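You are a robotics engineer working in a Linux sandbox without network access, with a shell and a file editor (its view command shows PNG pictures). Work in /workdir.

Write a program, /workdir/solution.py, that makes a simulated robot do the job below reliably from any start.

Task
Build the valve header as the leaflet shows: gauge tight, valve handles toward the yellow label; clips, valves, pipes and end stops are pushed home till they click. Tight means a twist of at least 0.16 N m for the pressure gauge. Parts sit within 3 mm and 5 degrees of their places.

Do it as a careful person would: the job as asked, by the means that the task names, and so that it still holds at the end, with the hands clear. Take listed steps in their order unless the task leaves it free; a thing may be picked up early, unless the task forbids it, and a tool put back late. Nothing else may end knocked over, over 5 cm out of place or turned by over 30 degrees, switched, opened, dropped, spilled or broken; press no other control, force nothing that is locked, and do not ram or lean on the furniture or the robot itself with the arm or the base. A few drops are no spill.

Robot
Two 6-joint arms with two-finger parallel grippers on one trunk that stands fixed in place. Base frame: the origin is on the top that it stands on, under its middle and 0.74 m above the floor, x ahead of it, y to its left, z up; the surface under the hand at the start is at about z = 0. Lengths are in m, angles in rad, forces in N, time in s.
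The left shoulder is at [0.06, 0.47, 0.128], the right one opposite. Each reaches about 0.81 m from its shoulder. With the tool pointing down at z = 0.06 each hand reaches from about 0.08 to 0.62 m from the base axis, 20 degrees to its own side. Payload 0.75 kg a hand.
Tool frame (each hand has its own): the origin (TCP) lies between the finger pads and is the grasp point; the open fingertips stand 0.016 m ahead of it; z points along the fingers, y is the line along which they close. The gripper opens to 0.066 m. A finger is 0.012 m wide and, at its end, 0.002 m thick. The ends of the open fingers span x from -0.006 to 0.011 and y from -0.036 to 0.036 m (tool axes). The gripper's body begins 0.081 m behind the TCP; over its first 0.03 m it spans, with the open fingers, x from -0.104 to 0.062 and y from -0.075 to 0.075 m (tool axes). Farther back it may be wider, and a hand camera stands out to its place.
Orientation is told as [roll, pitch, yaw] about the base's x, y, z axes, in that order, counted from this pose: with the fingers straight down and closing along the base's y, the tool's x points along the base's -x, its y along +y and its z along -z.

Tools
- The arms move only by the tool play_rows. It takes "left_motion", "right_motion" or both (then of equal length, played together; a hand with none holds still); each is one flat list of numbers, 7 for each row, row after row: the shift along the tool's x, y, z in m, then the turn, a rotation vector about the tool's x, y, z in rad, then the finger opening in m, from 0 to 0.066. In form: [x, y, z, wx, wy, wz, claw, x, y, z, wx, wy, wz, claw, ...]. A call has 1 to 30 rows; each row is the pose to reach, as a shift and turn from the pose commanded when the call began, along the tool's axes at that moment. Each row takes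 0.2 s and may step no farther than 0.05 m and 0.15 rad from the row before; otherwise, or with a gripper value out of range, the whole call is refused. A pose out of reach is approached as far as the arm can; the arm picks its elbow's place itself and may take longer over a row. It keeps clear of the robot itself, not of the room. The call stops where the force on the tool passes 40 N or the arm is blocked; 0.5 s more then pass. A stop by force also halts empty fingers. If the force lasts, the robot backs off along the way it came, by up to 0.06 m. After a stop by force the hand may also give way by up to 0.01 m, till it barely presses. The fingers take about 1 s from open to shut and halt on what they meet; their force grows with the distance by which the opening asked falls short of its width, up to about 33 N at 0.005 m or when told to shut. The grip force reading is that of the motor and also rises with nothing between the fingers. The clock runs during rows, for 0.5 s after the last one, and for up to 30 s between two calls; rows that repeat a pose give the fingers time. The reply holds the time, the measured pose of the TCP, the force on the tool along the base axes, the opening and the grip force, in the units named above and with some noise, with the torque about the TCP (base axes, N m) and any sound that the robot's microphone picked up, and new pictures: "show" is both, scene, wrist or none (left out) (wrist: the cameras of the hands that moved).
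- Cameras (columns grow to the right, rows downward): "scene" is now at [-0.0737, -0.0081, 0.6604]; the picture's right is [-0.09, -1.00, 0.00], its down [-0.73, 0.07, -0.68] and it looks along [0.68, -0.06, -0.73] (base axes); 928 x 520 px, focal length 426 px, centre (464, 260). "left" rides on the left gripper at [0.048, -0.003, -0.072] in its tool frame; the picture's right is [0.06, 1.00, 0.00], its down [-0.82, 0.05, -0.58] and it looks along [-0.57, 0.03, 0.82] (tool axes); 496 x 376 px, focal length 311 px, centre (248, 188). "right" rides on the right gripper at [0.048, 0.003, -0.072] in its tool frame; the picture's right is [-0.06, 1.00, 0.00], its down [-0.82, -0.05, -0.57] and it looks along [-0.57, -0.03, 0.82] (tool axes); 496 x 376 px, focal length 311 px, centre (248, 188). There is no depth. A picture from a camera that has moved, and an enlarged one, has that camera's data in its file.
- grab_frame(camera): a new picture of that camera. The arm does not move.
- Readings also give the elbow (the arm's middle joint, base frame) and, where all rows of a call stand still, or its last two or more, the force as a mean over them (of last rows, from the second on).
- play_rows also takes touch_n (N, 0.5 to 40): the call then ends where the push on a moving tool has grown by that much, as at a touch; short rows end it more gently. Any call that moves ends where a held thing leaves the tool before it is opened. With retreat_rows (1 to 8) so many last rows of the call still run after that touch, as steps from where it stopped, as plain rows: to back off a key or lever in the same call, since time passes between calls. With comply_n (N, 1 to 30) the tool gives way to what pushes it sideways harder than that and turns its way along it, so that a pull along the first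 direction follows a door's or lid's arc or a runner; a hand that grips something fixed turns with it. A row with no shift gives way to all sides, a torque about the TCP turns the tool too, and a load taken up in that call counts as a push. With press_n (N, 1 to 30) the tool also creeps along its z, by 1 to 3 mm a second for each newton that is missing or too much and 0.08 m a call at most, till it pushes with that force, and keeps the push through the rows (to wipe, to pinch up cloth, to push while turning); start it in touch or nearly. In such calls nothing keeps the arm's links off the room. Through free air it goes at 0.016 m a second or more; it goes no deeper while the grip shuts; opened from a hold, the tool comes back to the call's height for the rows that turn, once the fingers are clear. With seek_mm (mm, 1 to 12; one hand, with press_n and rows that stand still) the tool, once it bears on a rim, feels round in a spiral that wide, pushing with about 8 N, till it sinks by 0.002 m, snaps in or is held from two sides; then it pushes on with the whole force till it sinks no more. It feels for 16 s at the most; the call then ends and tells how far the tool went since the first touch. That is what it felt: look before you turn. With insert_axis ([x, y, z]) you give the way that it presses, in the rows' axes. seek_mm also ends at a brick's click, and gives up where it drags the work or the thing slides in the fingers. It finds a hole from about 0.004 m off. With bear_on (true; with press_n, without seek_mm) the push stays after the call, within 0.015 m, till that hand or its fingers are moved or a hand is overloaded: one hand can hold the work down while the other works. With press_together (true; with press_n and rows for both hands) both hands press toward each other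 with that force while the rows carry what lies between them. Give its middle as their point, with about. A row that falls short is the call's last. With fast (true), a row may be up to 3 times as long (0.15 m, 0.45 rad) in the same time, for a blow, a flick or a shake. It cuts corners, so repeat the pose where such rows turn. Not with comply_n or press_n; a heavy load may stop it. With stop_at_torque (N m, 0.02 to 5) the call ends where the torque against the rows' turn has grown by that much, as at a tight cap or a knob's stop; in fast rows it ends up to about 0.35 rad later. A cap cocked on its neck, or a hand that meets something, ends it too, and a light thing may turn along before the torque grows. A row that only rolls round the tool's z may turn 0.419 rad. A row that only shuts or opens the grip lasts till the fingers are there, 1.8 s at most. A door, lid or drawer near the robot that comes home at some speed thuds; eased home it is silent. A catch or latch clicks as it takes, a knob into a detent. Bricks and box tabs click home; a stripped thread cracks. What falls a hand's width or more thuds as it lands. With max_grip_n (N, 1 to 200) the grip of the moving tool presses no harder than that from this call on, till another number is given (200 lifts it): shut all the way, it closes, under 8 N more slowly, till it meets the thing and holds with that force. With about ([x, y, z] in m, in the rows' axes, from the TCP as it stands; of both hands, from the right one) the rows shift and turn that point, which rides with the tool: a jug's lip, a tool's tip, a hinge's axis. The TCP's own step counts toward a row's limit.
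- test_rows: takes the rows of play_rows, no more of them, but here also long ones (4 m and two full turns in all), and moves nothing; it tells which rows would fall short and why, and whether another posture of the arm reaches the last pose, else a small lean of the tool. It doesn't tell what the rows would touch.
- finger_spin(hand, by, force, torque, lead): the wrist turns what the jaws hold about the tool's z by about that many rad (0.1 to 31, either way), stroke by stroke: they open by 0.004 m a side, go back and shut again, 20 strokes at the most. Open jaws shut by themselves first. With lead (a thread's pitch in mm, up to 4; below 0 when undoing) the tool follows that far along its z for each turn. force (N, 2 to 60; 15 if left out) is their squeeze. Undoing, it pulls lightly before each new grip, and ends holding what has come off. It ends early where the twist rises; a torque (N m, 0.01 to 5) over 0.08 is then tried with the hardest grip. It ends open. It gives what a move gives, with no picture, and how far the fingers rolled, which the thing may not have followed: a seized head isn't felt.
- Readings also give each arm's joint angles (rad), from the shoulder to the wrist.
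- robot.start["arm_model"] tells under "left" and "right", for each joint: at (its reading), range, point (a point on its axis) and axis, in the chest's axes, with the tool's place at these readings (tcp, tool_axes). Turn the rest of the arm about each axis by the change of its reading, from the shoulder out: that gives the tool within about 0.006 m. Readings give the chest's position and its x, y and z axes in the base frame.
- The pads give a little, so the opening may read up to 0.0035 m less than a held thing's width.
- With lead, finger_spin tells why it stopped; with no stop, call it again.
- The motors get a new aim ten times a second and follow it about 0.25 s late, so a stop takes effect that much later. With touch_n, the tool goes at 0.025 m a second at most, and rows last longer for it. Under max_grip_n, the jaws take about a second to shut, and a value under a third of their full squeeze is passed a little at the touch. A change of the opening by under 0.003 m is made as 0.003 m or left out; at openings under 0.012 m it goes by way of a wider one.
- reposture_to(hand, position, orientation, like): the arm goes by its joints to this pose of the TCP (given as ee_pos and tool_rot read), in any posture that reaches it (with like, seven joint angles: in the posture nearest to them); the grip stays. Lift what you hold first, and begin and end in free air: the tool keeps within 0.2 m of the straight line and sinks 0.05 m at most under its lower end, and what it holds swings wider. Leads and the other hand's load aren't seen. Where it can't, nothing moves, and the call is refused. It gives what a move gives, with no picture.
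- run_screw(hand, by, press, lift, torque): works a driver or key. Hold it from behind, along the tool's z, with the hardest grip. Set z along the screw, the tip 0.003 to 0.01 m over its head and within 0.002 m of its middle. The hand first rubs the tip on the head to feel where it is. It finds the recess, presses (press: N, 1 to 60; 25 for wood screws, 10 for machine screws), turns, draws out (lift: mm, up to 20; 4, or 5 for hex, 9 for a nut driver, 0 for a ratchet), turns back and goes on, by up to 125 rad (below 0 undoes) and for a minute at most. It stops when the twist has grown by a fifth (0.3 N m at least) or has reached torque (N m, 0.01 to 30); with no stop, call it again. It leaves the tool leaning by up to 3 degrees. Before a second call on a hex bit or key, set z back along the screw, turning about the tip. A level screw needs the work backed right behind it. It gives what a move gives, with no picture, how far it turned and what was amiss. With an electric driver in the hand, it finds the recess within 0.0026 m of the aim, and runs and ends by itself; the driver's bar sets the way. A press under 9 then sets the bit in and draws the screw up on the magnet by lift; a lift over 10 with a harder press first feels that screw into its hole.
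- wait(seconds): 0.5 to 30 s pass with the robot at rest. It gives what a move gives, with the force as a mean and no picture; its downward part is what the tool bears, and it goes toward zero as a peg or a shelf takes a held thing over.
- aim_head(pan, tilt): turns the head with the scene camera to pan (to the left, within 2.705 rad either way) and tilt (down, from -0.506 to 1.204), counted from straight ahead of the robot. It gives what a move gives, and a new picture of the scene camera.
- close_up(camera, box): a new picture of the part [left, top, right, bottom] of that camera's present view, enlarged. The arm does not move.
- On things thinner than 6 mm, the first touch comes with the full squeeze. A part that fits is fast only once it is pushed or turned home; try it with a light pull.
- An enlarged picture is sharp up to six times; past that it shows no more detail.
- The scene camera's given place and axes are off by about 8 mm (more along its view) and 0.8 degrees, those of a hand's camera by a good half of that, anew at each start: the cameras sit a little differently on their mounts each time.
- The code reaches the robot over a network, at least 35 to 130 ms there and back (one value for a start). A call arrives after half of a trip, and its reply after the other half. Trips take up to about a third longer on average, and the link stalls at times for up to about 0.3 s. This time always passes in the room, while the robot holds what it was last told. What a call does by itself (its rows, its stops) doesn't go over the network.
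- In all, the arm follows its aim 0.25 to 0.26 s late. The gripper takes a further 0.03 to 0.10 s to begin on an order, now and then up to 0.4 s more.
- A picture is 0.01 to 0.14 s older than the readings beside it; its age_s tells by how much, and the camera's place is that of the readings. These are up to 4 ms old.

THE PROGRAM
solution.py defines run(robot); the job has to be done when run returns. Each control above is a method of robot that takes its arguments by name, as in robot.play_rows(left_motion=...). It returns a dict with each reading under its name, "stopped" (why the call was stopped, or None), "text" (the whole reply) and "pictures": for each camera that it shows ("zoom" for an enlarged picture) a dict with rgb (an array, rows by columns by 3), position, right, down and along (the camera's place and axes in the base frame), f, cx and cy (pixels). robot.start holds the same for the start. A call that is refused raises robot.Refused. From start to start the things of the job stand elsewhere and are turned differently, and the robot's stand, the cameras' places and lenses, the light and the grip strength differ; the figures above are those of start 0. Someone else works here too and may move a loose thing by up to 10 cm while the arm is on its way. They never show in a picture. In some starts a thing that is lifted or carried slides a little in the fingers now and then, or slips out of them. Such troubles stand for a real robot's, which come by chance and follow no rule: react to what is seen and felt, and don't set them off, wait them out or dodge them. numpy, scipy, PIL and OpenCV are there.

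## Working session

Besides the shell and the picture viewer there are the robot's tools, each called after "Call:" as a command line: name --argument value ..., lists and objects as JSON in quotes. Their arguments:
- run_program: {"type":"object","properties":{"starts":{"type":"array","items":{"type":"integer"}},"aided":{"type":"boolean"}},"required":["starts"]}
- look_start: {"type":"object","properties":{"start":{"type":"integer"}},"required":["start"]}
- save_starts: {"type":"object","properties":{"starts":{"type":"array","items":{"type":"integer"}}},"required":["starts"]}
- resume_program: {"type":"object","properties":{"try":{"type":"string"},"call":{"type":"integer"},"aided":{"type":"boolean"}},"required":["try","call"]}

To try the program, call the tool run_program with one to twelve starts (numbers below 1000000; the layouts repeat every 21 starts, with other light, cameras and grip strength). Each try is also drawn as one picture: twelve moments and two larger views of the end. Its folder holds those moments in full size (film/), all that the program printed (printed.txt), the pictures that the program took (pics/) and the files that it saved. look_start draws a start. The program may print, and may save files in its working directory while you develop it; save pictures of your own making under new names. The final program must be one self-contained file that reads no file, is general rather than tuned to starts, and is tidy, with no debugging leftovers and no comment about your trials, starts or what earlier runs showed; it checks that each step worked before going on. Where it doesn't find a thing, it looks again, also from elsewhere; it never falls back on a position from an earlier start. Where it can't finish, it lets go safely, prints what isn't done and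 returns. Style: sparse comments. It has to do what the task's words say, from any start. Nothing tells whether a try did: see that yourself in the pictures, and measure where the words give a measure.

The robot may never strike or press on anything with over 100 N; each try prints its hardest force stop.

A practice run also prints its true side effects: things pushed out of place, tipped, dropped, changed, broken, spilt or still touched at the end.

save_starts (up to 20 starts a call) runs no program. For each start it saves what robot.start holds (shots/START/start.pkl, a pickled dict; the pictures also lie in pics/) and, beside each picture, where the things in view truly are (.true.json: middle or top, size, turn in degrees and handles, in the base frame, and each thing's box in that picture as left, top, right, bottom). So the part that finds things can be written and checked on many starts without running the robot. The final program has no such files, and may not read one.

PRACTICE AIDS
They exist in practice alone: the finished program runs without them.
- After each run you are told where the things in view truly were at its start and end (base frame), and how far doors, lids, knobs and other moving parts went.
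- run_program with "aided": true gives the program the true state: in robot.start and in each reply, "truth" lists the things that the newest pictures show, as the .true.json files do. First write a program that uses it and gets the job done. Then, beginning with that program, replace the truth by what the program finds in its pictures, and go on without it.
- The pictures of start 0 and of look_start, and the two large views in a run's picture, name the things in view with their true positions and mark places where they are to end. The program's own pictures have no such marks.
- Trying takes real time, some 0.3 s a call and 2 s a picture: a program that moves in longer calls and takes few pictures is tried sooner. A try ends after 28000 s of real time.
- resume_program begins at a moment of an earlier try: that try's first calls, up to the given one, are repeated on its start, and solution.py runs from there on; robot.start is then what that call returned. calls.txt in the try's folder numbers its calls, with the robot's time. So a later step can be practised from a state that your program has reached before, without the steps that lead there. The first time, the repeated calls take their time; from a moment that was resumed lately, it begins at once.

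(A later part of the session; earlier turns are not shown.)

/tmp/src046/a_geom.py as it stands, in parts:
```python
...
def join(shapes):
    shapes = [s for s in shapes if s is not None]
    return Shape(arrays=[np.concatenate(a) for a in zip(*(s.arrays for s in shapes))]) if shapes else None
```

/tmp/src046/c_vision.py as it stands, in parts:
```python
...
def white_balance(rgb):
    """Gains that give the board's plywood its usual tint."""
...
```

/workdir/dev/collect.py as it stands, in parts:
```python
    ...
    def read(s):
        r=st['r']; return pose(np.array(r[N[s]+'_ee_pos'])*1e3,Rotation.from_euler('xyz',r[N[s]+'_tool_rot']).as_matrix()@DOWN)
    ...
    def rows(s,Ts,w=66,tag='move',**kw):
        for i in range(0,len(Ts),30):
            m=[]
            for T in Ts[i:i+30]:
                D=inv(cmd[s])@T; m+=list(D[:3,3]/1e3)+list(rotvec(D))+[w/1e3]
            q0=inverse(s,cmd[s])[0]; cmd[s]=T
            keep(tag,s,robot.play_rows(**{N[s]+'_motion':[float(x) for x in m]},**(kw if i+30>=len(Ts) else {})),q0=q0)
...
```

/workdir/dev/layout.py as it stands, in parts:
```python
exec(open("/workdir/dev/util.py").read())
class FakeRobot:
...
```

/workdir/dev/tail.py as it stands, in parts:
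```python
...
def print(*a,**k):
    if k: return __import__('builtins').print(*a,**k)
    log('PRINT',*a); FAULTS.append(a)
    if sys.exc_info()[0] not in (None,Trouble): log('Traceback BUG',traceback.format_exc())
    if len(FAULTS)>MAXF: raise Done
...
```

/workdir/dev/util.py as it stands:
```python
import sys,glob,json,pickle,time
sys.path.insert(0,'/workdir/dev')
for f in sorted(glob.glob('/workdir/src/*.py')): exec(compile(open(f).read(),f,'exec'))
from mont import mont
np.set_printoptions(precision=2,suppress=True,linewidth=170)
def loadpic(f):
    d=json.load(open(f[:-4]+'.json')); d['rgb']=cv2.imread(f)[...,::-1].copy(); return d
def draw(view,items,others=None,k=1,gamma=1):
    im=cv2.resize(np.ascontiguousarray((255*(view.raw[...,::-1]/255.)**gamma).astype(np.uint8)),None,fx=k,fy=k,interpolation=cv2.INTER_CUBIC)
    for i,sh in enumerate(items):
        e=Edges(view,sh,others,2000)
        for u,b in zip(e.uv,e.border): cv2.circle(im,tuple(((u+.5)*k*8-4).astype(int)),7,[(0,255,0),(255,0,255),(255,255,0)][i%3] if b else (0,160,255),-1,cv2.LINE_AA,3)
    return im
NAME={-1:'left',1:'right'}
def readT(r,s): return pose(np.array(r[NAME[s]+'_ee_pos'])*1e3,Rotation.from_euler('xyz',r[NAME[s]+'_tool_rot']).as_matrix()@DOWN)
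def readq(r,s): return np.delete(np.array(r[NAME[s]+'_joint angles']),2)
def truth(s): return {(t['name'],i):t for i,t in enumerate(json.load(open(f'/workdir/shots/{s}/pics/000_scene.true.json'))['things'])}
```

Call:
run_program --starts '[96,98,99,83,88,63,65,66]' --aided true

```text
start 96: the program ran to its end; ended at 1262 s after 725 calls; force stops 0; side effects: none; picture: runs/047_start96/film.png
truly, at the start (base frame, m): brass header middle [0.615, -0.001, 0.039], turned -97.0 degrees; saddle clip middle [0.621, -0.244, 0.024], turned -169.0 degrees; saddle clip middle [0.6, 0.19, 0.024], turned 90.0 degrees; pressure gauge middle [0.635, 0.252, 0.025], turned -42.0 degrees; red push-fit valve middle [0.515, -0.311, 0.025], turned 82.0 degrees; white push-fit valve middle [0.515, -0.242, 0.024], turned -119.0 degrees; blue push-fit valve middle [0.344, -0.251, 0.024], turned -155.0 degrees; red pipe length middle [0.52, 0.185, 0.057], turned 90.0 degrees; white pipe length middle [0.445, 0.185, 0.057], turned 90.0 degrees; blue pipe length middle [0.37, 0.185, 0.057], turned 90.0 degrees; red end stop middle [0.671, -0.313, 0.011], turned -117.0 degrees; white end stop middle [0.526, 0.237, 0.025], turned 19.0 degrees; blue end stop middle [0.539, -0.374, 0.025], turned -83.0 degrees; leaflet middle [0.187, -0.023, 0.133], turned 87.0 degrees; header mount middle [0.425, -0.05, 0.042], turned 90.0 degrees; valve header board middle [0.485, -0.05, 0.016], turned 90.0 degrees
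truly, at the end (base frame, m): brass header middle [0.424, -0.06, 0.066], turned 90.0 degrees; saddle clip middle [0.424, -0.175, 0.068], turned -90.0 degrees; saddle clip middle [0.425, 0.075, 0.068], turned 90.0 degrees; pressure gauge middle [0.424, 0.035, 0.107], turned 90.0 degrees; red push-fit valve middle [0.431, -0.129, 0.105], turned 89.0 degrees; white push-fit valve middle [0.431, -0.074, 0.105], turned 90.0 degrees; blue push-fit valve middle [0.431, -0.019, 0.105], turned 90.0 degrees; red pipe length middle [0.424, -0.129, 0.16], turned 151.0 degrees; white pipe length middle [0.424, -0.074, 0.16], turned 136.0 degrees; blue pipe length middle [0.424, -0.019, 0.16], turned 165.0 degrees; red end stop middle [0.424, -0.129, 0.198], turned -59.0 degrees; white end stop middle [0.424, -0.074, 0.198], turned 18.0 degrees; blue end stop middle [0.425, -0.018, 0.198], turned -39.0 degrees; scrap tray middle [0.3, 0.395, 0.013], turned 90.0 degrees

start 98: the program ran to its end; ended at 1321 s after 679 calls; force stops 0; side effects: none; picture: runs/047_start98/film.png
truly, at the start (base frame, m): brass header middle [0.575, 0.041, 0.039], turned 90.0 degrees; saddle clip middle [0.538, -0.205, 0.024], turned -61.0 degrees; saddle clip middle [0.636, 0.033, 0.016], turned -89.0 degrees; pressure gauge middle [0.562, 0.341, 0.025], turned -59.0 degrees; red push-fit valve middle [0.517, -0.154, 0.024], turned -103.0 degrees; white push-fit valve middle [0.449, -0.242, 0.024], turned 135.0 degrees; blue push-fit valve middle [0.395, -0.174, 0.024], turned -168.0 degrees; red pipe length middle [0.52, 0.285, 0.057], turned 90.0 degrees; white pipe length middle [0.445, 0.285, 0.057], turned 90.0 degrees; blue pipe length middle [0.37,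 0.285, 0.057], turned 90.0 degrees; red end stop middle [0.552, -0.281, 0.025], turned -88.0 degrees; white end stop middle [0.474, 0.377, 0.025], turned 122.0 degrees; blue end stop middle [0.489, -0.336, 0.011], turned -59.0 degrees; leaflet middle [0.179, 0.019, 0.133], turned 84.0 degrees; header mount middle [0.425, 0.05, 0.042], turned 90.0 degrees; valve header board middle [0.485, 0.05, 0.016], turned 90.0 degrees
truly, at the end (base frame, m): brass header middle [0.424, 0.041, 0.066], turned 90.0 degrees; saddle clip middle [0.425, -0.075, 0.068], turned 91.0 degrees; saddle clip middle [0.424, 0.175, 0.068], turned 91.0 degrees; pressure gauge middle [0.424, 0.136, 0.107], turned 91.0 degrees; red push-fit valve middle [0.432, -0.028, 0.105], turned 90.0 degrees; white push-fit valve middle [0.431, 0.026, 0.105], turned 89.0 degrees; blue push-fit valve middle [0.431, 0.082, 0.105], turned 92.0 degrees; red pipe length middle [0.425, -0.029, 0.16], turned 135.0 degrees; white pipe length middle [0.424, 0.026, 0.16], turned 164.0 degrees; blue pipe length middle [0.425, 0.081, 0.16], turned -30.0 degrees; red end stop middle [0.424, -0.029, 0.198], turned 15.0 degrees; white end stop middle [0.425, 0.026, 0.198], turned 46.0 degrees; blue end stop middle [0.425, 0.081, 0.198], turned -45.0 degrees; scrap tray middle [0.3, 0.495, 0.013], turned 90.0 degrees

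start 99: the program ran to its end; ended at 1052 s after 618 calls; force stops 0; side effects: none; picture: runs/047_start99/film.png
truly, at the start (base frame, m): brass header middle [0.575, -0.009, 0.039], turned 90.0 degrees; saddle clip middle [0.445, -0.221, 0.024], turned -97.0 degrees; saddle clip middle [0.595, 0.194, 0.024], turned 96.0 degrees; pressure gauge middle [0.579, 0.294, 0.025], turned -105.0 degrees; red push-fit valve middle [0.525, -0.181, 0.024], turned -17.0 degrees; white push-fit valve middle [0.626, -0.148, 0.024], turned -28.0 degrees; blue push-fit valve middle [0.332, -0.239, 0.024], turned 59.0 degrees; red pipe length middle [0.52, 0.235, 0.057], turned 90.0 degrees; white pipe length middle [0.445, 0.235, 0.057], turned 90.0 degrees; blue pipe length middle [0.37, 0.235, 0.057], turned 90.0 degrees; red end stop middle [0.327, -0.366, 0.011], turned -77.0 degrees; white end stop middle [0.488, 0.283, 0.025], turned -12.0 degrees; blue end stop middle [0.685, -0.278, 0.011], turned 71.0 degrees; leaflet middle [0.193, 0.015, 0.133], turned 91.0 degrees; header mount middle [0.425, 0.0, 0.042], turned 90.0 degrees; valve header board middle [0.485, 0.0, 0.016], turned 90.0 degrees
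truly, at the end (base frame, m): brass header middle [0.424, -0.008, 0.066], turned 90.0 degrees; saddle clip middle [0.424, -0.124, 0.068], turned -90.0 degrees; saddle clip middle [0.425, 0.126, 0.068], turned 89.0 degrees; pressure gauge middle [0.424, 0.087, 0.107], turned 90.0 degrees; red push-fit valve middle [0.431, -0.077, 0.105], turned 89.0 degrees; white push-fit valve middle [0.431, -0.022, 0.105], turned 90.0 degrees; blue push-fit valve middle [0.431, 0.033, 0.105], turned 90.0 degrees; red pipe length middle [0.424, -0.077, 0.16], turned 119.0 degrees; white pipe length middle [0.424, -0.022, 0.16], turned 134.0 degrees; blue pipe length middle [0.424, 0.032, 0.16], turned 164.0 degrees; red end stop middle [0.424, -0.077, 0.198], turned -78.0 degrees; white end stop middle [0.424, -0.022, 0.198], turned 32.0 degrees; blue end stop middle [0.424, 0.032, 0.198], turned 100.0 degrees; scrap tray middle [0.3, 0.445, 0.013], turned 90.0 degrees

start 83: the program ran to its end; ended at 1491 s after 767 calls; force stops 0; side effects: none; picture: runs/047_start83/film.png
truly, at the start (base frame, m): brass header middle [0.566, 0.094, 0.039], turned -85.0 degrees; saddle clip middle [0.558, -0.142, 0.024], turned -71.0 degrees; saddle clip middle [0.607, 0.312, 0.024], turned -72.0 degrees; pressure gauge middle [0.537, 0.349, 0.025], turned -168.0 degrees; red push-fit valve middle [0.59, -0.241, 0.024], turned 162.0 degrees; white push-fit valve middle [0.43, -0.237, 0.024], turned 163.0 degrees; blue push-fit valve middle [0.31, -0.113, 0.02], turned 139.0 degrees; red pipe length middle [0.52, 0.285, 0.057], turned 90.0 degrees; white pipe length middle [0.445, 0.285, 0.057], turned 90.0 degrees; blue pipe length middle [0.37, 0.285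, 0.057], turned 90.0 degrees; red end stop middle [0.394, -0.327, 0.011], turned 56.0 degrees; white end stop middle [0.423, 0.454, 0.011], turned 65.0 degrees; blue end stop middle [0.529, -0.354, 0.011], turned 103.0 degrees; leaflet middle [0.167, 0.099, 0.133], turned 87.0 degrees; header mount middle [0.425, 0.05, 0.042], turned 90.0 degrees; valve header board middle [0.485, 0.05, 0.016], turned 90.0 degrees
truly, at the end (base frame, m): brass header middle [0.424, 0.042, 0.066], turned 90.0 degrees; saddle clip middle [0.425, -0.074, 0.068], turned -89.0 degrees; saddle clip middle [0.424, 0.176, 0.068], turned -90.0 degrees; pressure gauge middle [0.424, 0.137, 0.107], turned 90.0 degrees; red push-fit valve middle [0.431, -0.027, 0.105], turned 90.0 degrees; white push-fit valve middle [0.431, 0.028, 0.105], turned 90.0 degrees; blue push-fit valve middle [0.431, 0.084, 0.105], turned 91.0 degrees; red pipe length middle [0.425, -0.027, 0.16], turned 136.0 degrees; white pipe length middle [0.425, 0.028, 0.16], turned 165.0 degrees; blue pipe length middle [0.425, 0.084, 0.16], turned -165.0 degrees; red end stop middle [0.425, -0.027, 0.198], turned -1.0 degrees; white end stop middle [0.425, 0.028, 0.198], turned -179.0 degrees; blue end stop middle [0.425, 0.084, 0.198], turned 56.0 degrees; scrap tray middle [0.3, 0.495, 0.013], turned 90.0 degrees

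start 88: the program ran to its end; ended at 1308 s after 550 calls; force stops 0; side effects: none; picture: runs/047_start88/film.png
truly, at the start (base frame, m): brass header middle [0.575, 0.041, 0.039], turned 90.0 degrees; saddle clip middle [0.639, -0.181, 0.016], turned -70.0 degrees; saddle clip middle [0.563, 0.321, 0.024], turned -178.0 degrees; pressure gauge middle [0.519, 0.201, 0.025], turned -136.0 degrees; red push-fit valve middle [0.632, -0.005, 0.024], turned -43.0 degrees; white push-fit valve middle [0.499, -0.244, 0.024], turned -42.0 degrees; blue push-fit valve middle [0.328, 0.11, 0.023], turned -179.0 degrees; red pipe length middle [0.52, 0.285, 0.057], turned 90.0 degrees; white pipe length middle [0.445, 0.285, 0.057], turned 90.0 degrees; blue pipe length middle [0.37, 0.285, 0.057], turned 90.0 degrees; red end stop middle [0.642, -0.252, 0.025], turned -25.0 degrees; white end stop middle [0.41, 0.282, 0.025], turned 90.0 degrees; blue end stop middle [0.497, -0.322, 0.012], turned 179.0 degrees; leaflet middle [0.167, 0.143, 0.133], turned 93.0 degrees; header mount middle [0.425, 0.05, 0.042], turned 90.0 degrees; valve header board middle [0.485, 0.05, 0.016], turned 90.0 degrees
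truly, at the end (base frame, m): brass header middle [0.426, 0.04, 0.066], turned 90.0 degrees; saddle clip middle [0.64, -0.181, 0.016], turned -70.0 degrees; saddle clip middle [0.426, 0.174, 0.068], turned 90.0 degrees; pressure gauge middle [0.519, 0.201, 0.025], turned -136.0 degrees; red push-fit valve middle [0.315, -0.356, 0.01], turned -42.0 degrees; white push-fit valve middle [0.417, -0.376, 0.01], turned -42.0 degrees; blue push-fit valve middle [0.328, 0.11, 0.023], turned -179.0 degrees; red pipe length middle [0.52, 0.285, 0.057], turned 90.0 degrees; white pipe length middle [0.445, 0.285, 0.057], turned 90.0 degrees; blue pipe length middle [0.37, 0.285, 0.057], turned 90.0 degrees; red end stop middle [0.407, -0.168, 0.025], turned -136.0 degrees; white end stop middle [0.41, 0.282, 0.025], turned 90.0 degrees; blue end stop middle [0.47, -0.474, 0.012], turned 179.0 degrees; header mount middle [0.426, 0.049, 0.042], turned 90.0 degrees; valve header board middle [0.485, 0.05, 0.016], turned 90.0 degrees; scrap tray middle [0.3, 0.495, 0.013], turned 90.0 degrees
,name,20)
    ~~~~~~~~~~~^^^^^^^^^^^^^^^^^^^^^
  File "solution.py", line 2337, in persist
    raise Trouble(f'the {name} is not in its place')
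<run_path>.Trouble: the second clip is not in its place

start 63: the program ran to its end; ended at 1360 s after 750 calls; force stops 0; side effects: none; picture: runs/047_start63/film.png
truly, at the start (base frame, m): brass header middle [0.575, 0.041, 0.039], turned 90.0 degrees; saddle clip middle [0.558, -0.192, 0.024], turned -107.0 degrees; saddle clip middle [0.611, 0.258, 0.024], turned -19.0 degrees; pressure gauge middle [0.6, 0.36, 0.049], turned 90.0 degrees; red push-fit valve middle [0.599, -0.235, 0.024], turned 164.0 degrees; white push-fit valve middle [0.632, -0.054, 0.024], turned 69.0 degrees; blue push-fit valve middle [0.293, -0.196, 0.01], turned 173.0 degrees; red pipe length middle [0.52, 0.285, 0.057], turned 90.0 degrees; white pipe length middle [0.445, 0.285, 0.057], turned 90.0 degrees; blue pipe length middle [0.37, 0.285, 0.057], turned 90.0 degrees; red end stop middle [0.478, -0.335, 0.011], turned 102.0 degrees; white end stop middle [0.522, 0.369, 0.025], turned 15.0 degrees; blue end stop middle [0.482, -0.27, 0.025], turned -21.0 degrees; leaflet middle [0.168, -0.022, 0.133], turned 92.0 degrees; header mount middle [0.425, 0.05, 0.042], turned 90.0 degrees; valve header board middle [0.485, 0.05, 0.016], turned 90.0 degrees
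truly, at the end (base frame, m): brass header middle [0.424, 0.041, 0.066], turned 90.0 degrees; saddle clip middle [0.424, -0.075, 0.068], turned -90.0 degrees; saddle clip middle [0.424, 0.175, 0.068], turned -91.0 degrees; pressure gauge middle [0.424, 0.136, 0.107], turned 90.0 degrees; red push-fit valve middle [0.43, -0.028, 0.105], turned 91.0 degrees; white push-fit valve middle [0.43, 0.027, 0.105], turned 90.0 degrees; blue push-fit valve middle [0.431, 0.081, 0.105], turned 88.0 degrees; red pipe length middle [0.423, -0.029, 0.16], turned 120.0 degrees; white pipe length middle [0.423, 0.027, 0.16], turned 151.0 degrees; blue pipe length middle [0.424, 0.081, 0.161], turned -167.0 degrees; red end stop middle [0.423, -0.029, 0.198], turned 164.0 degrees; white end stop middle [0.423, 0.027, 0.198], turned -30.0 degrees; blue end stop middle [0.425, 0.081, 0.198], turned 65.0 degrees; scrap tray middle [0.3, 0.495, 0.013], turned 90.0 degrees

start 65: the program ran to its end; ended at 11 s after 18 calls; force stops 0; side effects: none; picture: runs/047_start65/film.png
truly, at the start (base frame, m): brass header middle [0.575, 0.041, 0.039], turned 90.0 degrees; saddle clip middle [0.496, -0.232, 0.024], turned 131.0 degrees; saddle clip middle [0.64, 0.295, 0.016], turned 89.0 degrees; pressure gauge middle [0.354, 0.359, 0.025], turned 148.0 degrees; red push-fit valve middle [0.527, -0.185, 0.045], turned 90.0 degrees; white push-fit valve middle [0.472, -0.169, 0.024], turned 178.0 degrees; blue push-fit valve middle [0.386, -0.212, 0.024], turned -52.0 degrees; red pipe length middle [0.52, 0.285, 0.057], turned 90.0 degrees; white pipe length middle [0.445, 0.285, 0.057], turned 90.0 degrees; blue pipe length middle [0.37, 0.285, 0.057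], turned 90.0 degrees; red end stop middle [0.672, -0.035, 0.011], turned -67.0 degrees; white end stop middle [0.479, 0.416, 0.011], turned -64.0 degrees; blue end stop middle [0.391, -0.297, 0.025], turned 128.0 degrees; leaflet middle [0.186, 0.146, 0.133], turned 88.0 degrees; header mount middle [0.425, 0.05, 0.042], turned 90.0 degrees; valve header board middle [0.485, 0.05, 0.016], turned 90.0 degrees
truly, at the end (base frame, m): brass header middle [0.575, 0.041, 0.039], turned 90.0 degrees; saddle clip middle [0.496, -0.232, 0.024], turned 131.0 degrees; saddle clip middle [0.64, 0.295, 0.016], turned 89.0 degrees; pressure gauge middle [0.354, 0.359, 0.025], turned 148.0 degrees; red push-fit valve middle [0.527, -0.185, 0.045], turned 90.0 degrees; white push-fit valve middle [0.472, -0.169, 0.024], turned 178.0 degrees; blue push-fit valve middle [0.386, -0.212, 0.024], turned -52.0 degrees; red pipe length middle [0.52, 0.285, 0.057], turned 90.0 degrees; white pipe length middle [0.445, 0.285, 0.057], turned 90.0 degrees; blue pipe length middle [0.37, 0.285, 0.057], turned 90.0 degrees; red end stop middle [0.672, -0.035, 0.011], turned -67.0 degrees; white end stop middle [0.479, 0.416, 0.011], turned -64.0 degrees; blue end stop middle [0.391, -0.297, 0.025], turned 128.0 degrees; scrap tray middle [0.3, 0.495, 0.013], turned 90.0 degrees
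^
  File "solution.py", line 2408, in g
    r=f(*a,**k)
  File "solution.py", line 1647, in find_bench
    raise Trouble('the mount is not to be seen')
<run_path>.Trouble: the mount is not to be seen

start 66: the program ran to its end; ended at 1394 s after 798 calls; force stops 0; side effects: none; picture: runs/047_start66/film.png
truly, at the start (base frame, m): brass header middle [0.602, -0.031, 0.039], turned -97.0 degrees; saddle clip middle [0.505, -0.343, 0.024], turned 177.0 degrees; saddle clip middle [0.552, 0.254, 0.024], turned 165.0 degrees; pressure gauge middle [0.58, 0.166, 0.025], turned -101.0 degrees; red push-fit valve middle [0.462, -0.308, 0.024], turned -64.0 degrees; white push-fit valve middle [0.594, -0.325, 0.024], turned 47.0 degrees; blue push-fit valve middle [0.306, -0.13, 0.019], turned 148.0 degrees; red pipe length middle [0.52, 0.185, 0.057], turned 90.0 degrees; white pipe length middle [0.445, 0.185, 0.057], turned 90.0 degrees; blue pipe length middle [0.37, 0.185, 0.057], turned 90.0 degrees; red end stop middle [0.395, -0.444, 0.011], turned 89.0 degrees; white end stop middle [0.528, 0.355, 0.011], turned -92.0 degrees; blue end stop middle [0.665, -0.264, 0.012], turned 93.0 degrees; leaflet middle [0.176, -0.058, 0.133], turned 87.0 degrees; header mount middle [0.425, -0.05, 0.042], turned 90.0 degrees; valve header board middle [0.485, -0.05, 0.016], turned 90.0 degrees
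truly, at the end (base frame, m): brass header middle [0.423, -0.057, 0.066], turned 90.0 degrees; saddle clip middle [0.424, -0.174, 0.068], turned -90.0 degrees; saddle clip middle [0.424, 0.076, 0.068], turned -89.0 degrees; pressure gauge middle [0.423, 0.038, 0.107], turned 90.0 degrees; red push-fit valve middle [0.43, -0.126, 0.105], turned 91.0 degrees; white push-fit valve middle [0.431, -0.071, 0.105], turned 91.0 degrees; blue push-fit valve middle [0.43, -0.016, 0.105], turned 90.0 degrees; red pipe length middle [0.424, -0.126, 0.16], turned 150.0 degrees; white pipe length middle [0.424, -0.071, 0.16], turned 15.0 degrees; blue pipe length middle [0.423, -0.016, 0.16], turned 150.0 degrees; red end stop middle [0.424, -0.126, 0.198], turned 163.0 degrees; white end stop middle [0.424, -0.071, 0.198], turned -62.0 degrees; blue end stop middle [0.423, -0.016, 0.198], turned 67.0 degrees; scrap tray middle [0.3, 0.395, 0.013], turned 90.0 degrees
```

```bash
cd /workdir; dev/F 047; ls runs/047_start65; python3 dev/mont.py view/m.png 2 1 runs/047_start65/p000{3,4,5,6}_*.png
```

```text
== 047_start63 [750] END t=1359 real=1624 robot=1122
taps: he1 fc1 sc3 ga1 bv2 wv1 rv1 rp1 wp1 bp1 rs2 ws1 bs2 
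== 047_start65 [18] END t=10 real=21 robot=15
taps: 
== 047_start66 [798] END t=1393 real=1603 robot=1132
[73] PRINT header: the header does not lie as thought
[571] PRINT white pipe: the white pipe is not to be seen
[582] PRINT white pipe: the white pipe is not to be seen
taps: he1 fc1 sc2 ga2 bv1 wv1 rv1 rp1 wp1 bp1 rs1 ws1 bs1 
== 047_start83 [767] END t=1489 real=1695 robot=1179
[33] PRINT header: the header does not lie as thought
[40] PRINT header: the header does not lie as thought
[113] PRINT header: the grip on the header missed
[194] PRINT second clip: it does not come up
taps: he1 he1 fc2 sc5 ga2 bv2 wv2 rv1 rp1 wp1 bp2 rs1 ws1 bs1 
== 047_start88 [550] END t=1308 real=1641 robot=845
[180] PRINT second clip: the second clip is not to be seen
taps: he1 fc4 
== 047_start96 [725] END t=1260 real=1490 robot=1102
[71] PRINT header: the header is not to be seen
[563] NOTE feel white pipe False 4
taps: he1 fc1 sc1 ga1 bv2 wv1 rv1 rp1 wp4! wp1 bp1 rs1 ws1 bs1 
== 047_start98 [679] END t=1319 real=1578 robot=1143
[34] PRINT header: the header does not lie as thought
[46]    ! play_rows  ['the left upper arm leant on something, up to 6 N']
[84] PRINT first clip: the first clip does not lie as thought
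[94] PRINT first clip: out of reach
taps: he2 fc3 sc2 ga1 bv1 wv2 rv1 rp1 wp1 bp1 rs1 ws1 bs3 
== 047_start99 [618] END t=1050 real=1321 robot=977
taps: he1 fc3 sc2 ga1 bv1 wv1 rv1 rp1 wp1 bp1 rs1 ws1 bs1 
calls.txt
episodes.pkl
film
film.png
log.txt
p0003_scene.png
p0004_zoom.png
p0005_zoom.png
p0006_zoom.png
p0007_scene.png
p0008_zoom.png
p0009_zoom.png
p0010_zoom.png
p0011_scene.png
p0012_zoom.png
p0013_zoom.png
p0014_zoom.png
p0015_scene.png
p0016_zoom.png
p0017_zoom.png
p0018_zoom.png
pics
printed.txt
servo.pkl
solution.py
```

View /workdir/view/m.png

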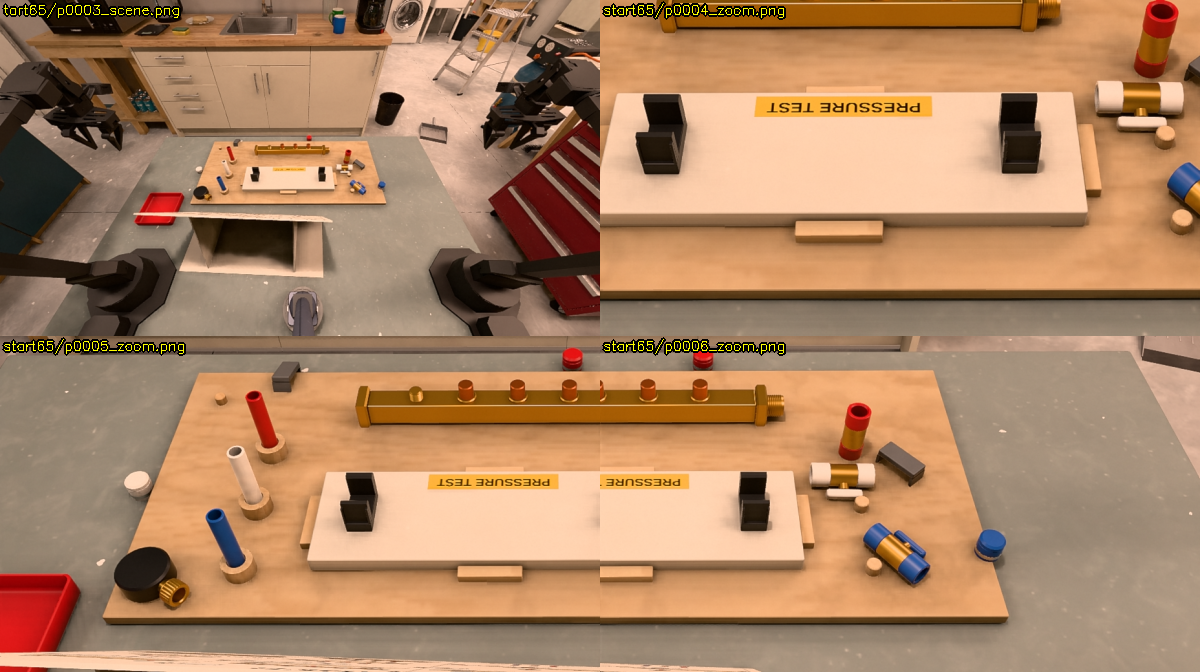

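```bash
cd /workdir; cat > /tmp/t2.py <<'E'
exec(open('/workdir/dev/util.py').read())
import os,re
seen=set(); rows=[]
def patch(rgb):
    c=rgb[::3,::3].reshape(-1,3).astype(float)+1e-3
    lo=c.min(1); a,b=np.percentile(lo,[90,98]); m=np.median(c[(lo>=a)&(lo<=b)],0); return m
for d in sorted(glob.glob('/workdir/runs/0[2-4]*_start*'))[::-1]:
    st=int(d.split('start')[1])
    if st in seen or not os.path.exists(d+'/p0004_zoom.png'): continue
    seen.add(st)
    sets={'scene':[d+'/p0004_zoom.png']}
    for c in ('left','right'):
        f=sorted(glob.glob(d+f'/p00[0-3]?_{c}.png'))[:3]
        if len(f)==3: sets[c]=f
    s=f'{st:3d} '
    for k,f in sets.items():
        rgb=np.concatenate([cv2.imread(x)[...,::-1] for x in f]); g=white_balance(rgb); m=patch(rgb); w=m*g
        s+='| %s %3d g%.2f b%.2f -> g%.2f b%.2f '%(k[0],m[0],m[1]/m[0],m[2]/m[0],w[1]/w[0],w[2]/w[0])
    rows.append(s)
print('\n'.join(sorted(rows)))
E
python3 /tmp/t2.py
```

```text
 42 | s 247 g1.02 b0.96 -> g1.00 b0.96 | l 239 g0.98 b0.90 -> g0.99 b0.93 | r 221 g1.02 b0.97 -> g1.01 b0.96 
 43 | s 255 g0.98 b0.91 -> g1.04 b0.98 | l 252 g0.94 b0.87 -> g1.00 b0.92 | r 236 g0.99 b0.96 -> g1.00 b0.95 
 44 | s 255 g1.00 b0.98 -> g0.99 b0.95 | l 254 g1.00 b0.97 -> g0.99 b0.96 | r 217 g1.06 b1.07 -> g1.00 b0.95 
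 45 | s 255 g1.00 b1.00 -> g1.02 b1.02 | l 248 g0.96 b0.92 -> g0.99 b0.93 | r 226 g1.03 b1.01 -> g1.00 b0.96 
 46 | s 255 g1.00 b1.00 -> g1.00 b0.97 | l 236 g0.98 b0.94 -> g0.98 b0.91 | r 254 g1.00 b1.00 -> g1.01 b1.00 
 47 | s 239 g1.04 b1.03 -> g0.98 b0.92 | l 219 g1.08 b1.05 -> g0.98 b0.91 | r 241 g1.03 b1.00 -> g0.99 b0.94 
 48 | s 250 g0.97 b0.89 -> g1.00 b0.96 | l 230 g0.99 b0.92 -> g1.00 b0.93 | r 250 g0.96 b0.86 -> g0.99 b0.92 
 49 | s 255 g1.00 b1.00 -> g1.01 b1.08 | l 234 g0.98 b0.88 -> g0.98 b0.92 | r 214 g1.02 b0.93 -> g0.99 b0.93 
 50 | s 234 g0.99 b0.95 -> g1.00 b0.95 | l 238 g0.98 b0.92 -> g0.97 b0.91 | r 197 g1.03 b1.00 -> g1.00 b0.96 
 51 | s 230 g1.03 b1.00 -> g1.00 b0.95 | l 230 g1.03 b0.99 -> g1.00 b0.95 | r 212 g1.02 b0.96 -> g1.00 b0.96 
 52 | s 241 g0.99 b0.95 -> g1.00 b0.94 | l 239 g0.97 b0.92 -> g0.99 b0.93 | r 252 g1.00 b0.94 -> g1.00 b0.93 
 53 | s 241 g1.00 b0.95 -> g0.99 b0.94 | l 253 g1.00 b0.96 -> g0.99 b0.95 | r 232 g1.03 b1.02 -> g1.00 b0.95 
 54 | s 220 g1.02 b0.98 -> g0.99 b0.94 | l 235 g1.03 b1.01 -> g0.99 b0.93 | r 250 g1.01 b0.96 -> g0.99 b0.94 
 55 | s 228 g1.02 b0.98 -> g1.01 b0.96 | l 198 g1.05 b1.04 -> g1.00 b0.95 | r 245 g1.00 b0.97 -> g1.01 b0.96 
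 56 | s 241 g1.01 b0.98 -> g1.00 b0.96 | l 249 g0.96 b0.91 -> g1.00 b0.92 | r 239 g1.04 b1.00 -> g1.00 b0.95 
 57 | s 252 g1.01 b0.96 -> g1.00 b0.95 | l 238 g0.99 b0.95 -> g0.99 b0.94 | r 230 g1.02 b0.97 -> g1.00 b0.95 
 58 | s 234 g1.04 b0.99 -> g1.00 b0.96 | l 246 g0.96 b0.87 -> g0.96 b0.88 | r 206 g0.99 b0.91 -> g0.98 b0.91 
 59 | s 240 g1.00 b0.96 -> g1.00 b0.95 | l 252 g1.00 b0.96 -> g1.00 b0.95 | r 215 g1.00 b0.94 -> g1.00 b0.95 
 60 | s 255 g1.00 b1.00 -> g1.02 b1.10 | l 254 g0.95 b0.85 -> g0.99 b0.93 | r 230 g0.94 b0.84 -> g0.98 b0.92 
 61 | s 253 g0.97 b0.89 -> g1.00 b0.95 | l 236 g0.96 b0.87 -> g0.98 b0.91 | r 254 g0.99 b0.89 -> g1.00 b0.92 
 62 | s 243 g1.05 b1.05 -> g0.96 b0.90 | l 255 g1.00 b1.00 -> g0.96 b0.92 | r 254 g1.00 b0.94 -> g1.03 b0.99 
 63 | s 219 g1.03 b1.00 -> g1.00 b0.96 | l 213 g1.01 b0.98 -> g1.00 b0.95 | r 212 g1.06 b1.01 -> g1.01 b0.96 
 64 | s 255 g0.98 b0.94 -> g1.00 b0.94 | l 248 g0.97 b0.94 -> g1.00 b0.95 | r 223 g0.99 b0.96 -> g1.01 b0.96 
 65 | s 255 g0.82 b0.68 -> g0.83 b0.62 
 66 | s 246 g1.00 b0.94 -> g1.00 b0.96 | l 236 g0.95 b0.84 -> g0.97 b0.87 | r 234 g0.99 b0.91 -> g1.00 b0.94 
 67 | s 255 g1.00 b0.97 -> g0.99 b0.96 | l 250 g1.01 b0.98 -> g0.98 b0.94 | r 219 g1.02 b0.95 -> g0.99 b0.94 
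 68 | s 242 g1.00 b0.92 -> g1.00 b0.97 | l 212 g0.98 b0.90 -> g0.99 b0.93 | r 203 g0.99 b0.89 -> g0.98 b0.89 
 73 | s 241 g1.00 b0.95 -> g1.00 b0.95 | l 254 g1.00 b0.93 -> g1.00 b0.95 | r 235 g1.00 b0.96 -> g1.00 b0.95 
 75 | s 212 g1.00 b1.00 -> g1.01 b0.97 | l 234 g1.03 b1.04 -> g1.00 b0.95 | r 245 g1.00 b0.98 -> g1.00 b0.95 
 77 | s 232 g0.99 b0.91 -> g1.00 b0.96 | l 246 g0.99 b0.92 -> g0.99 b0.93 | r 229 g1.00 b0.96 -> g1.00 b0.96 
 78 | s 255 g0.98 b0.91 -> g1.04 b1.00 | l 254 g0.98 b0.91 -> g1.00 b0.91 | r 247 g0.94 b0.85 -> g0.99 b0.90 
 79 | s 233 g1.00 b0.93 -> g1.00 b0.96 | l 224 g0.95 b0.86 -> g0.99 b0.93 | r 216 g1.01 b0.98 -> g1.01 b0.96 
 83 | s 255 g0.96 b0.84 -> g1.04 b1.00 | l 237 g0.97 b0.88 -> g0.98 b0.92 | r 218 g1.02 b0.96 -> g1.00 b0.96 
 88 | s 255 g0.98 b0.92 -> g1.01 b0.97 | l 245 g1.00 b0.96 -> g0.98 b0.92 | r 254 g0.96 b0.89 -> g0.98 b0.90 
 96 | s 244 g1.02 b0.96 -> g0.99 b0.94 | l 235 g1.01 b0.95 -> g0.99 b0.92 | r 238 g1.04 b1.01 -> g0.99 b0.95 
 98 | s 255 g1.00 b1.00 -> g0.96 b0.93 | l 209 g1.03 b1.01 -> g0.99 b0.94 | r 209 g1.05 b1.04 -> g0.98 b0.93 
 99 | s 223 g1.04 b1.03 -> g1.00 b0.95 | l 215 g1.05 b1.04 -> g1.00 b0.94 | r 205 g1.06 b1.07 -> g1.00 b0.95 
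```

Call:
save_starts --starts '[65,1001,1002,1003,1004,1005,1006,1007,1008,1009,1010,1011,1012,1013,1014,1015,1016,1017,1018,1019]'

```text
shots/65: start.pkl, pics/000_scene.true.json, pics/000_right.true.json, pics/000_left.true.json
shots/1001: start.pkl, pics/000_scene.true.json, pics/000_right.true.json, pics/000_left.true.json
shots/1002: start.pkl, pics/000_scene.true.json, pics/000_right.true.json, pics/000_left.true.json
shots/1003: start.pkl, pics/000_scene.true.json, pics/000_right.true.json, pics/000_left.true.json
shots/1004: start.pkl, pics/000_scene.true.json, pics/000_right.true.json, pics/000_left.true.json
shots/1005: start.pkl, pics/000_scene.true.json, pics/000_right.true.json, pics/000_left.true.json
shots/1006: start.pkl, pics/000_scene.true.json, pics/000_right.true.json, pics/000_left.true.json
shots/1007: start.pkl, pics/000_scene.true.json, pics/000_right.true.json, pics/000_left.true.json
shots/1008: start.pkl, pics/000_scene.true.json, pics/000_right.true.json, pics/000_left.true.json
shots/1009: start.pkl, pics/000_scene.true.json, pics/000_right.true.json, pics/000_left.true.json
shots/1010: start.pkl, pics/000_scene.true.json, pics/000_right.true.json, pics/000_left.true.json
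shots/1011: start.pkl, pics/000_scene.true.json, pics/000_right.true.json, pics/000_left.true.json
shots/1012: start.pkl, pics/000_scene.true.json, pics/000_right.true.json, pics/000_left.true.json
shots/1013: start.pkl, pics/000_scene.true.json, pics/000_right.true.json, pics/000_left.true.json
shots/1014: start.pkl, pics/000_scene.true.json, pics/000_right.true.json, pics/000_left.true.json
shots/1015: start.pkl, pics/000_scene.true.json, pics/000_right.true.json, pics/000_left.true.json
shots/1016: start.pkl, pics/000_scene.true.json, pics/000_right.true.json, pics/000_left.true.json
shots/1017: start.pkl, pics/000_scene.true.json, pics/000_right.true.json, pics/000_left.true.json
shots/1018: start.pkl, pics/000_scene.true.json, pics/000_right.true.json, pics/000_left.true.json
shots/1019: start.pkl, pics/000_scene.true.json, pics/000_right.true.json, pics/000_left.true.json
```

Call:
save_starts --starts '[1020,1021,1022,1023,1024,1025,1026,1027,1028,1029,1030,1031,1032,1033,1034,1035,1036,1037,1038,1039]'

```text
shots/1020: start.pkl, pics/000_scene.true.json, pics/000_right.true.json, pics/000_left.true.json
shots/1021: start.pkl, pics/000_scene.true.json, pics/000_right.true.json, pics/000_left.true.json
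shots/1022: start.pkl, pics/000_scene.true.json, pics/000_right.true.json, pics/000_left.true.json
shots/1023: start.pkl, pics/000_scene.true.json, pics/000_right.true.json, pics/000_left.true.json
shots/1024: start.pkl, pics/000_scene.true.json, pics/000_right.true.json, pics/000_left.true.json
shots/1025: start.pkl, pics/000_scene.true.json, pics/000_right.true.json, pics/000_left.true.json
shots/1026: start.pkl, pics/000_scene.true.json, pics/000_right.true.json, pics/000_left.true.json
shots/1027: start.pkl, pics/000_scene.true.json, pics/000_right.true.json, pics/000_left.true.json
shots/1028: start.pkl, pics/000_scene.true.json, pics/000_right.true.json, pics/000_left.true.json
shots/1029: start.pkl, pics/000_scene.true.json, pics/000_right.true.json, pics/000_left.true.json
shots/1030: start.pkl, pics/000_scene.true.json, pics/000_right.true.json, pics/000_left.true.json
shots/1031: start.pkl, pics/000_scene.true.json, pics/000_right.true.json, pics/000_left.true.json
shots/1032: start.pkl, pics/000_scene.true.json, pics/000_right.true.json, pics/000_left.true.json
shots/1033: start.pkl, pics/000_scene.true.json, pics/000_right.true.json, pics/000_left.true.json
shots/1034: start.pkl, pics/000_scene.true.json, pics/000_right.true.json, pics/000_left.true.json
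shots/1035: start.pkl, pics/000_scene.true.json, pics/000_right.true.json, pics/000_left.true.json
shots/1036: start.pkl, pics/000_scene.true.json, pics/000_right.true.json, pics/000_left.true.json
shots/1037: start.pkl, pics/000_scene.true.json, pics/000_right.true.json, pics/000_left.true.json
shots/1038: start.pkl, pics/000_scene.true.json, pics/000_right.true.json, pics/000_left.true.json
shots/1039: start.pkl, pics/000_scene.true.json, pics/000_right.true.json, pics/000_left.true.json
```

Call:
save_starts --starts '[1040,1041,1042,1043,1044,1045,1046,1047,1048,1049,1050,1051,1052,1053,1054,1055,1056,1057,1058,1059]'

```text
shots/1040: start.pkl, pics/000_scene.true.json, pics/000_right.true.json, pics/000_left.true.json
shots/1041: start.pkl, pics/000_scene.true.json, pics/000_right.true.json, pics/000_left.true.json
shots/1042: start.pkl, pics/000_scene.true.json, pics/000_right.true.json, pics/000_left.true.json
shots/1043: start.pkl, pics/000_scene.true.json, pics/000_right.true.json, pics/000_left.true.json
shots/1044: start.pkl, pics/000_scene.true.json, pics/000_right.true.json, pics/000_left.true.json
shots/1045: start.pkl, pics/000_scene.true.json, pics/000_right.true.json, pics/000_left.true.json
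shots/1046: start.pkl, pics/000_scene.true.json, pics/000_right.true.json, pics/000_left.true.json
shots/1047: start.pkl, pics/000_scene.true.json, pics/000_right.true.json, pics/000_left.true.json
shots/1048: start.pkl, pics/000_scene.true.json, pics/000_right.true.json, pics/000_left.true.json
shots/1049: start.pkl, pics/000_scene.true.json, pics/000_right.true.json, pics/000_left.true.json
shots/1050: start.pkl, pics/000_scene.true.json, pics/000_right.true.json, pics/000_left.true.json
shots/1051: start.pkl, pics/000_scene.true.json, pics/000_right.true.json, pics/000_left.true.json
shots/1052: start.pkl, pics/000_scene.true.json, pics/000_right.true.json, pics/000_left.true.json
shots/1053: start.pkl, pics/000_scene.true.json, pics/000_right.true.json, pics/000_left.true.json
shots/1054: start.pkl, pics/000_scene.true.json, pics/000_right.true.json, pics/000_left.true.json
shots/1055: start.pkl, pics/000_scene.true.json, pics/000_right.true.json, pics/000_left.true.json
shots/1056: start.pkl, pics/000_scene.true.json, pics/000_right.true.json, pics/000_left.true.json
shots/1057: start.pkl, pics/000_scene.true.json, pics/000_right.true.json, pics/000_left.true.json
shots/1058: start.pkl, pics/000_scene.true.json, pics/000_right.true.json, pics/000_left.true.json
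shots/1059: start.pkl, pics/000_scene.true.json, pics/000_right.true.json, pics/000_left.true.json
```

Call:
save_starts --starts '[1060,1061,1062,1063,1064,1065,1066,1067,1068,1069,1070,1071,1072,1073,1074,1075,1076,1077,1078,1079]'

```text
shots/1060: start.pkl, pics/000_scene.true.json, pics/000_right.true.json, pics/000_left.true.json
shots/1061: start.pkl, pics/000_scene.true.json, pics/000_right.true.json, pics/000_left.true.json
shots/1062: start.pkl, pics/000_scene.true.json, pics/000_right.true.json, pics/000_left.true.json
shots/1063: start.pkl, pics/000_scene.true.json, pics/000_right.true.json, pics/000_left.true.json
shots/1064: start.pkl, pics/000_scene.true.json, pics/000_right.true.json, pics/000_left.true.json
shots/1065: start.pkl, pics/000_scene.true.json, pics/000_right.true.json, pics/000_left.true.json
shots/1066: start.pkl, pics/000_scene.true.json, pics/000_right.true.json, pics/000_left.true.json
shots/1067: start.pkl, pics/000_scene.true.json, pics/000_right.true.json, pics/000_left.true.json
shots/1068: start.pkl, pics/000_scene.true.json, pics/000_right.true.json, pics/000_left.true.json
shots/1069: start.pkl, pics/000_scene.true.json, pics/000_right.true.json, pics/000_left.true.json
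shots/1070: start.pkl, pics/000_scene.true.json, pics/000_right.true.json, pics/000_left.true.json
shots/1071: start.pkl, pics/000_scene.true.json, pics/000_right.true.json, pics/000_left.true.json
shots/1072: start.pkl, pics/000_scene.true.json, pics/000_right.true.json, pics/000_left.true.json
shots/1073: start.pkl, pics/000_scene.true.json, pics/000_right.true.json, pics/000_left.true.json
shots/1074: start.pkl, pics/000_scene.true.json, pics/000_right.true.json, pics/000_left.true.json
shots/1075: start.pkl, pics/000_scene.true.json, pics/000_right.true.json, pics/000_left.true.json
shots/1076: start.pkl, pics/000_scene.true.json, pics/000_right.true.json, pics/000_left.true.json
shots/1077: start.pkl, pics/000_scene.true.json, pics/000_right.true.json, pics/000_left.true.json
shots/1078: start.pkl, pics/000_scene.true.json, pics/000_right.true.json, pics/000_left.true.json
shots/1079: start.pkl, pics/000_scene.true.json, pics/000_right.true.json, pics/000_left.true.json
```

```bash
cd /workdir; python3 - <<'E'
import cv2,glob,numpy as np
ims=[]
ks=[65]+list(range(1001,1080))
for k in ks:
    im=cv2.imread(f'shots/{k}/pics/000_scene.png')[170:350,270:630]
    im=cv2.resize(im,None,fx=.45,fy=.45,interpolation=cv2.INTER_AREA); cv2.putText(im,str(k),(2,10),0,.35,(0,255,255),1); ims.append(im)
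cv2.imwrite('view/m.png',np.vstack([np.hstack(ims[i:i+8]) for i in range(0,80,8)]))
E
```

```text
(no output)
```

View /workdir/view/m.png

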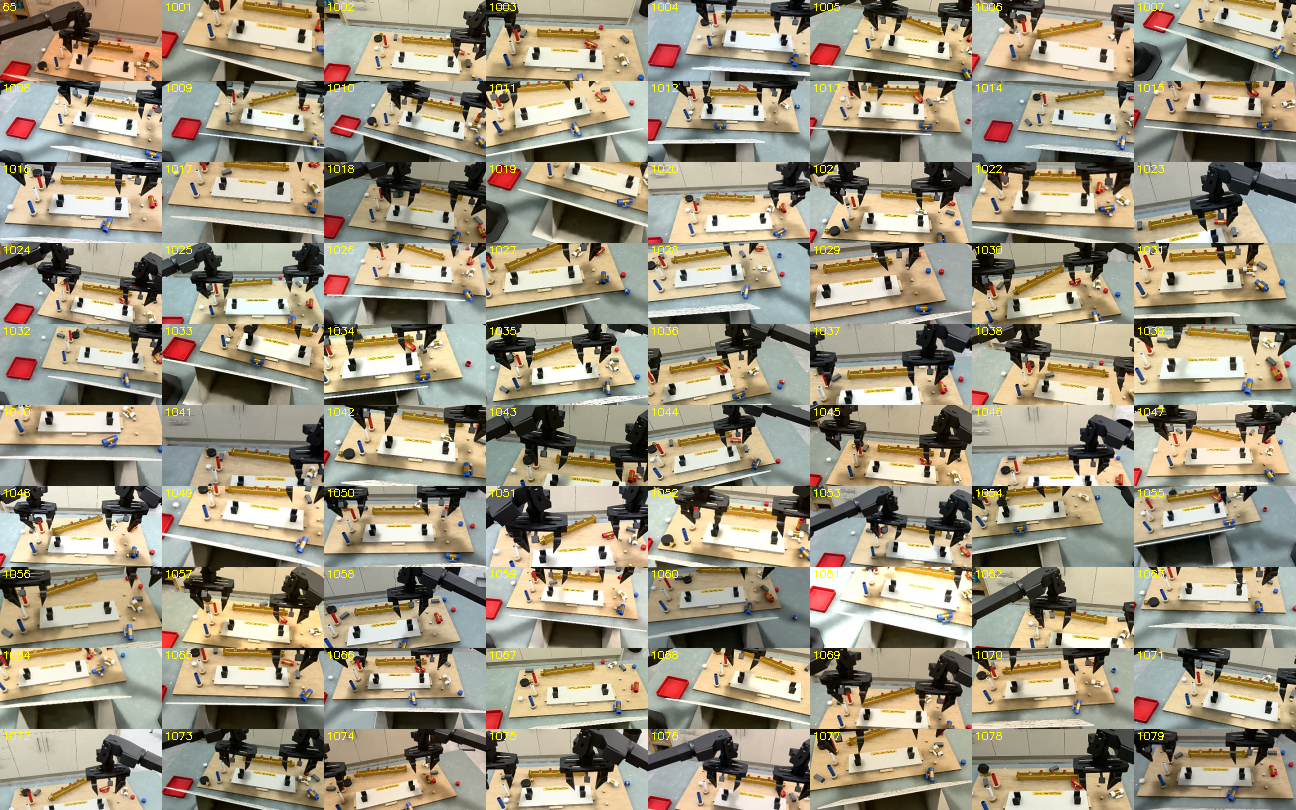

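```bash
cd /workdir; python3 - <<'E'
import cv2,glob,numpy as np
rows=[]
for k in (65,1061,1057,1060,1041):
    s=cv2.imread(f'shots/{k}/pics/000_scene.png')[140:360,220:700]
    h=[cv2.resize(cv2.imread(f'shots/{k}/pics/000_{c}.png'),(290,220),interpolation=cv2.INTER_AREA) for c in ('left','right')]
    rows.append(np.hstack([s]+h))
cv2.imwrite('view/m.png',np.vstack(rows))
E
```

```text
(no output)
```

View /workdir/view/m.png

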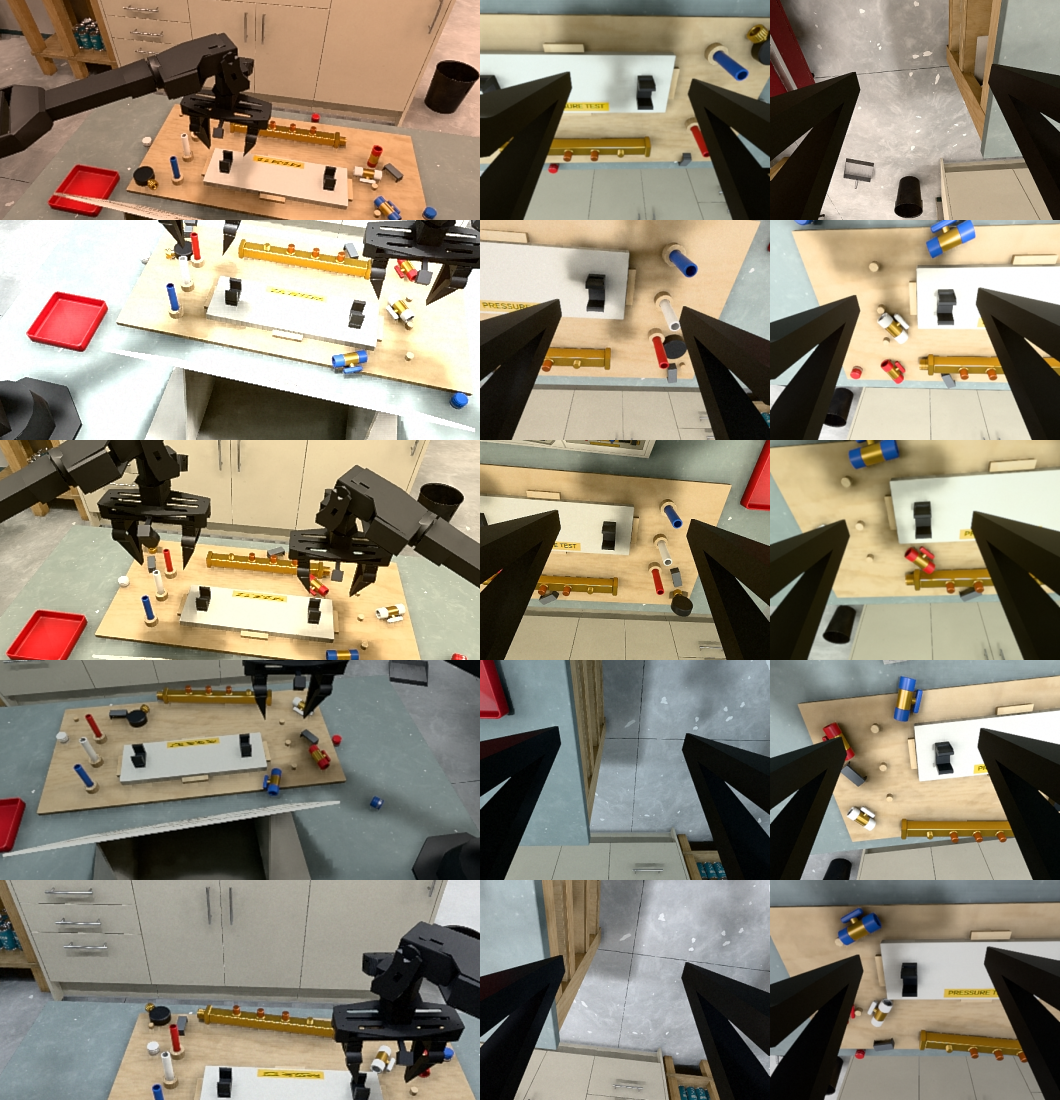

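```bash
cd /workdir; python3 - <<'E'
import cv2,glob,numpy as np
ims=[]
ks=[65]+list(range(1001,1080))
for k in ks:
  for c in ('left','right'):
    im=cv2.imread(f'shots/{k}/pics/000_{c}.png')[:250]
    im=cv2.resize(im,(124,62),interpolation=cv2.INTER_AREA); cv2.putText(im,str(k)[-2:]+c[0],(2,58),0,.35,(0,255,255),1); ims.append(im)
cv2.imwrite('view/m.png',np.vstack([np.hstack(ims[i:i+10]) for i in range(0,160,10)]))
E
```

```text
(no output)
```

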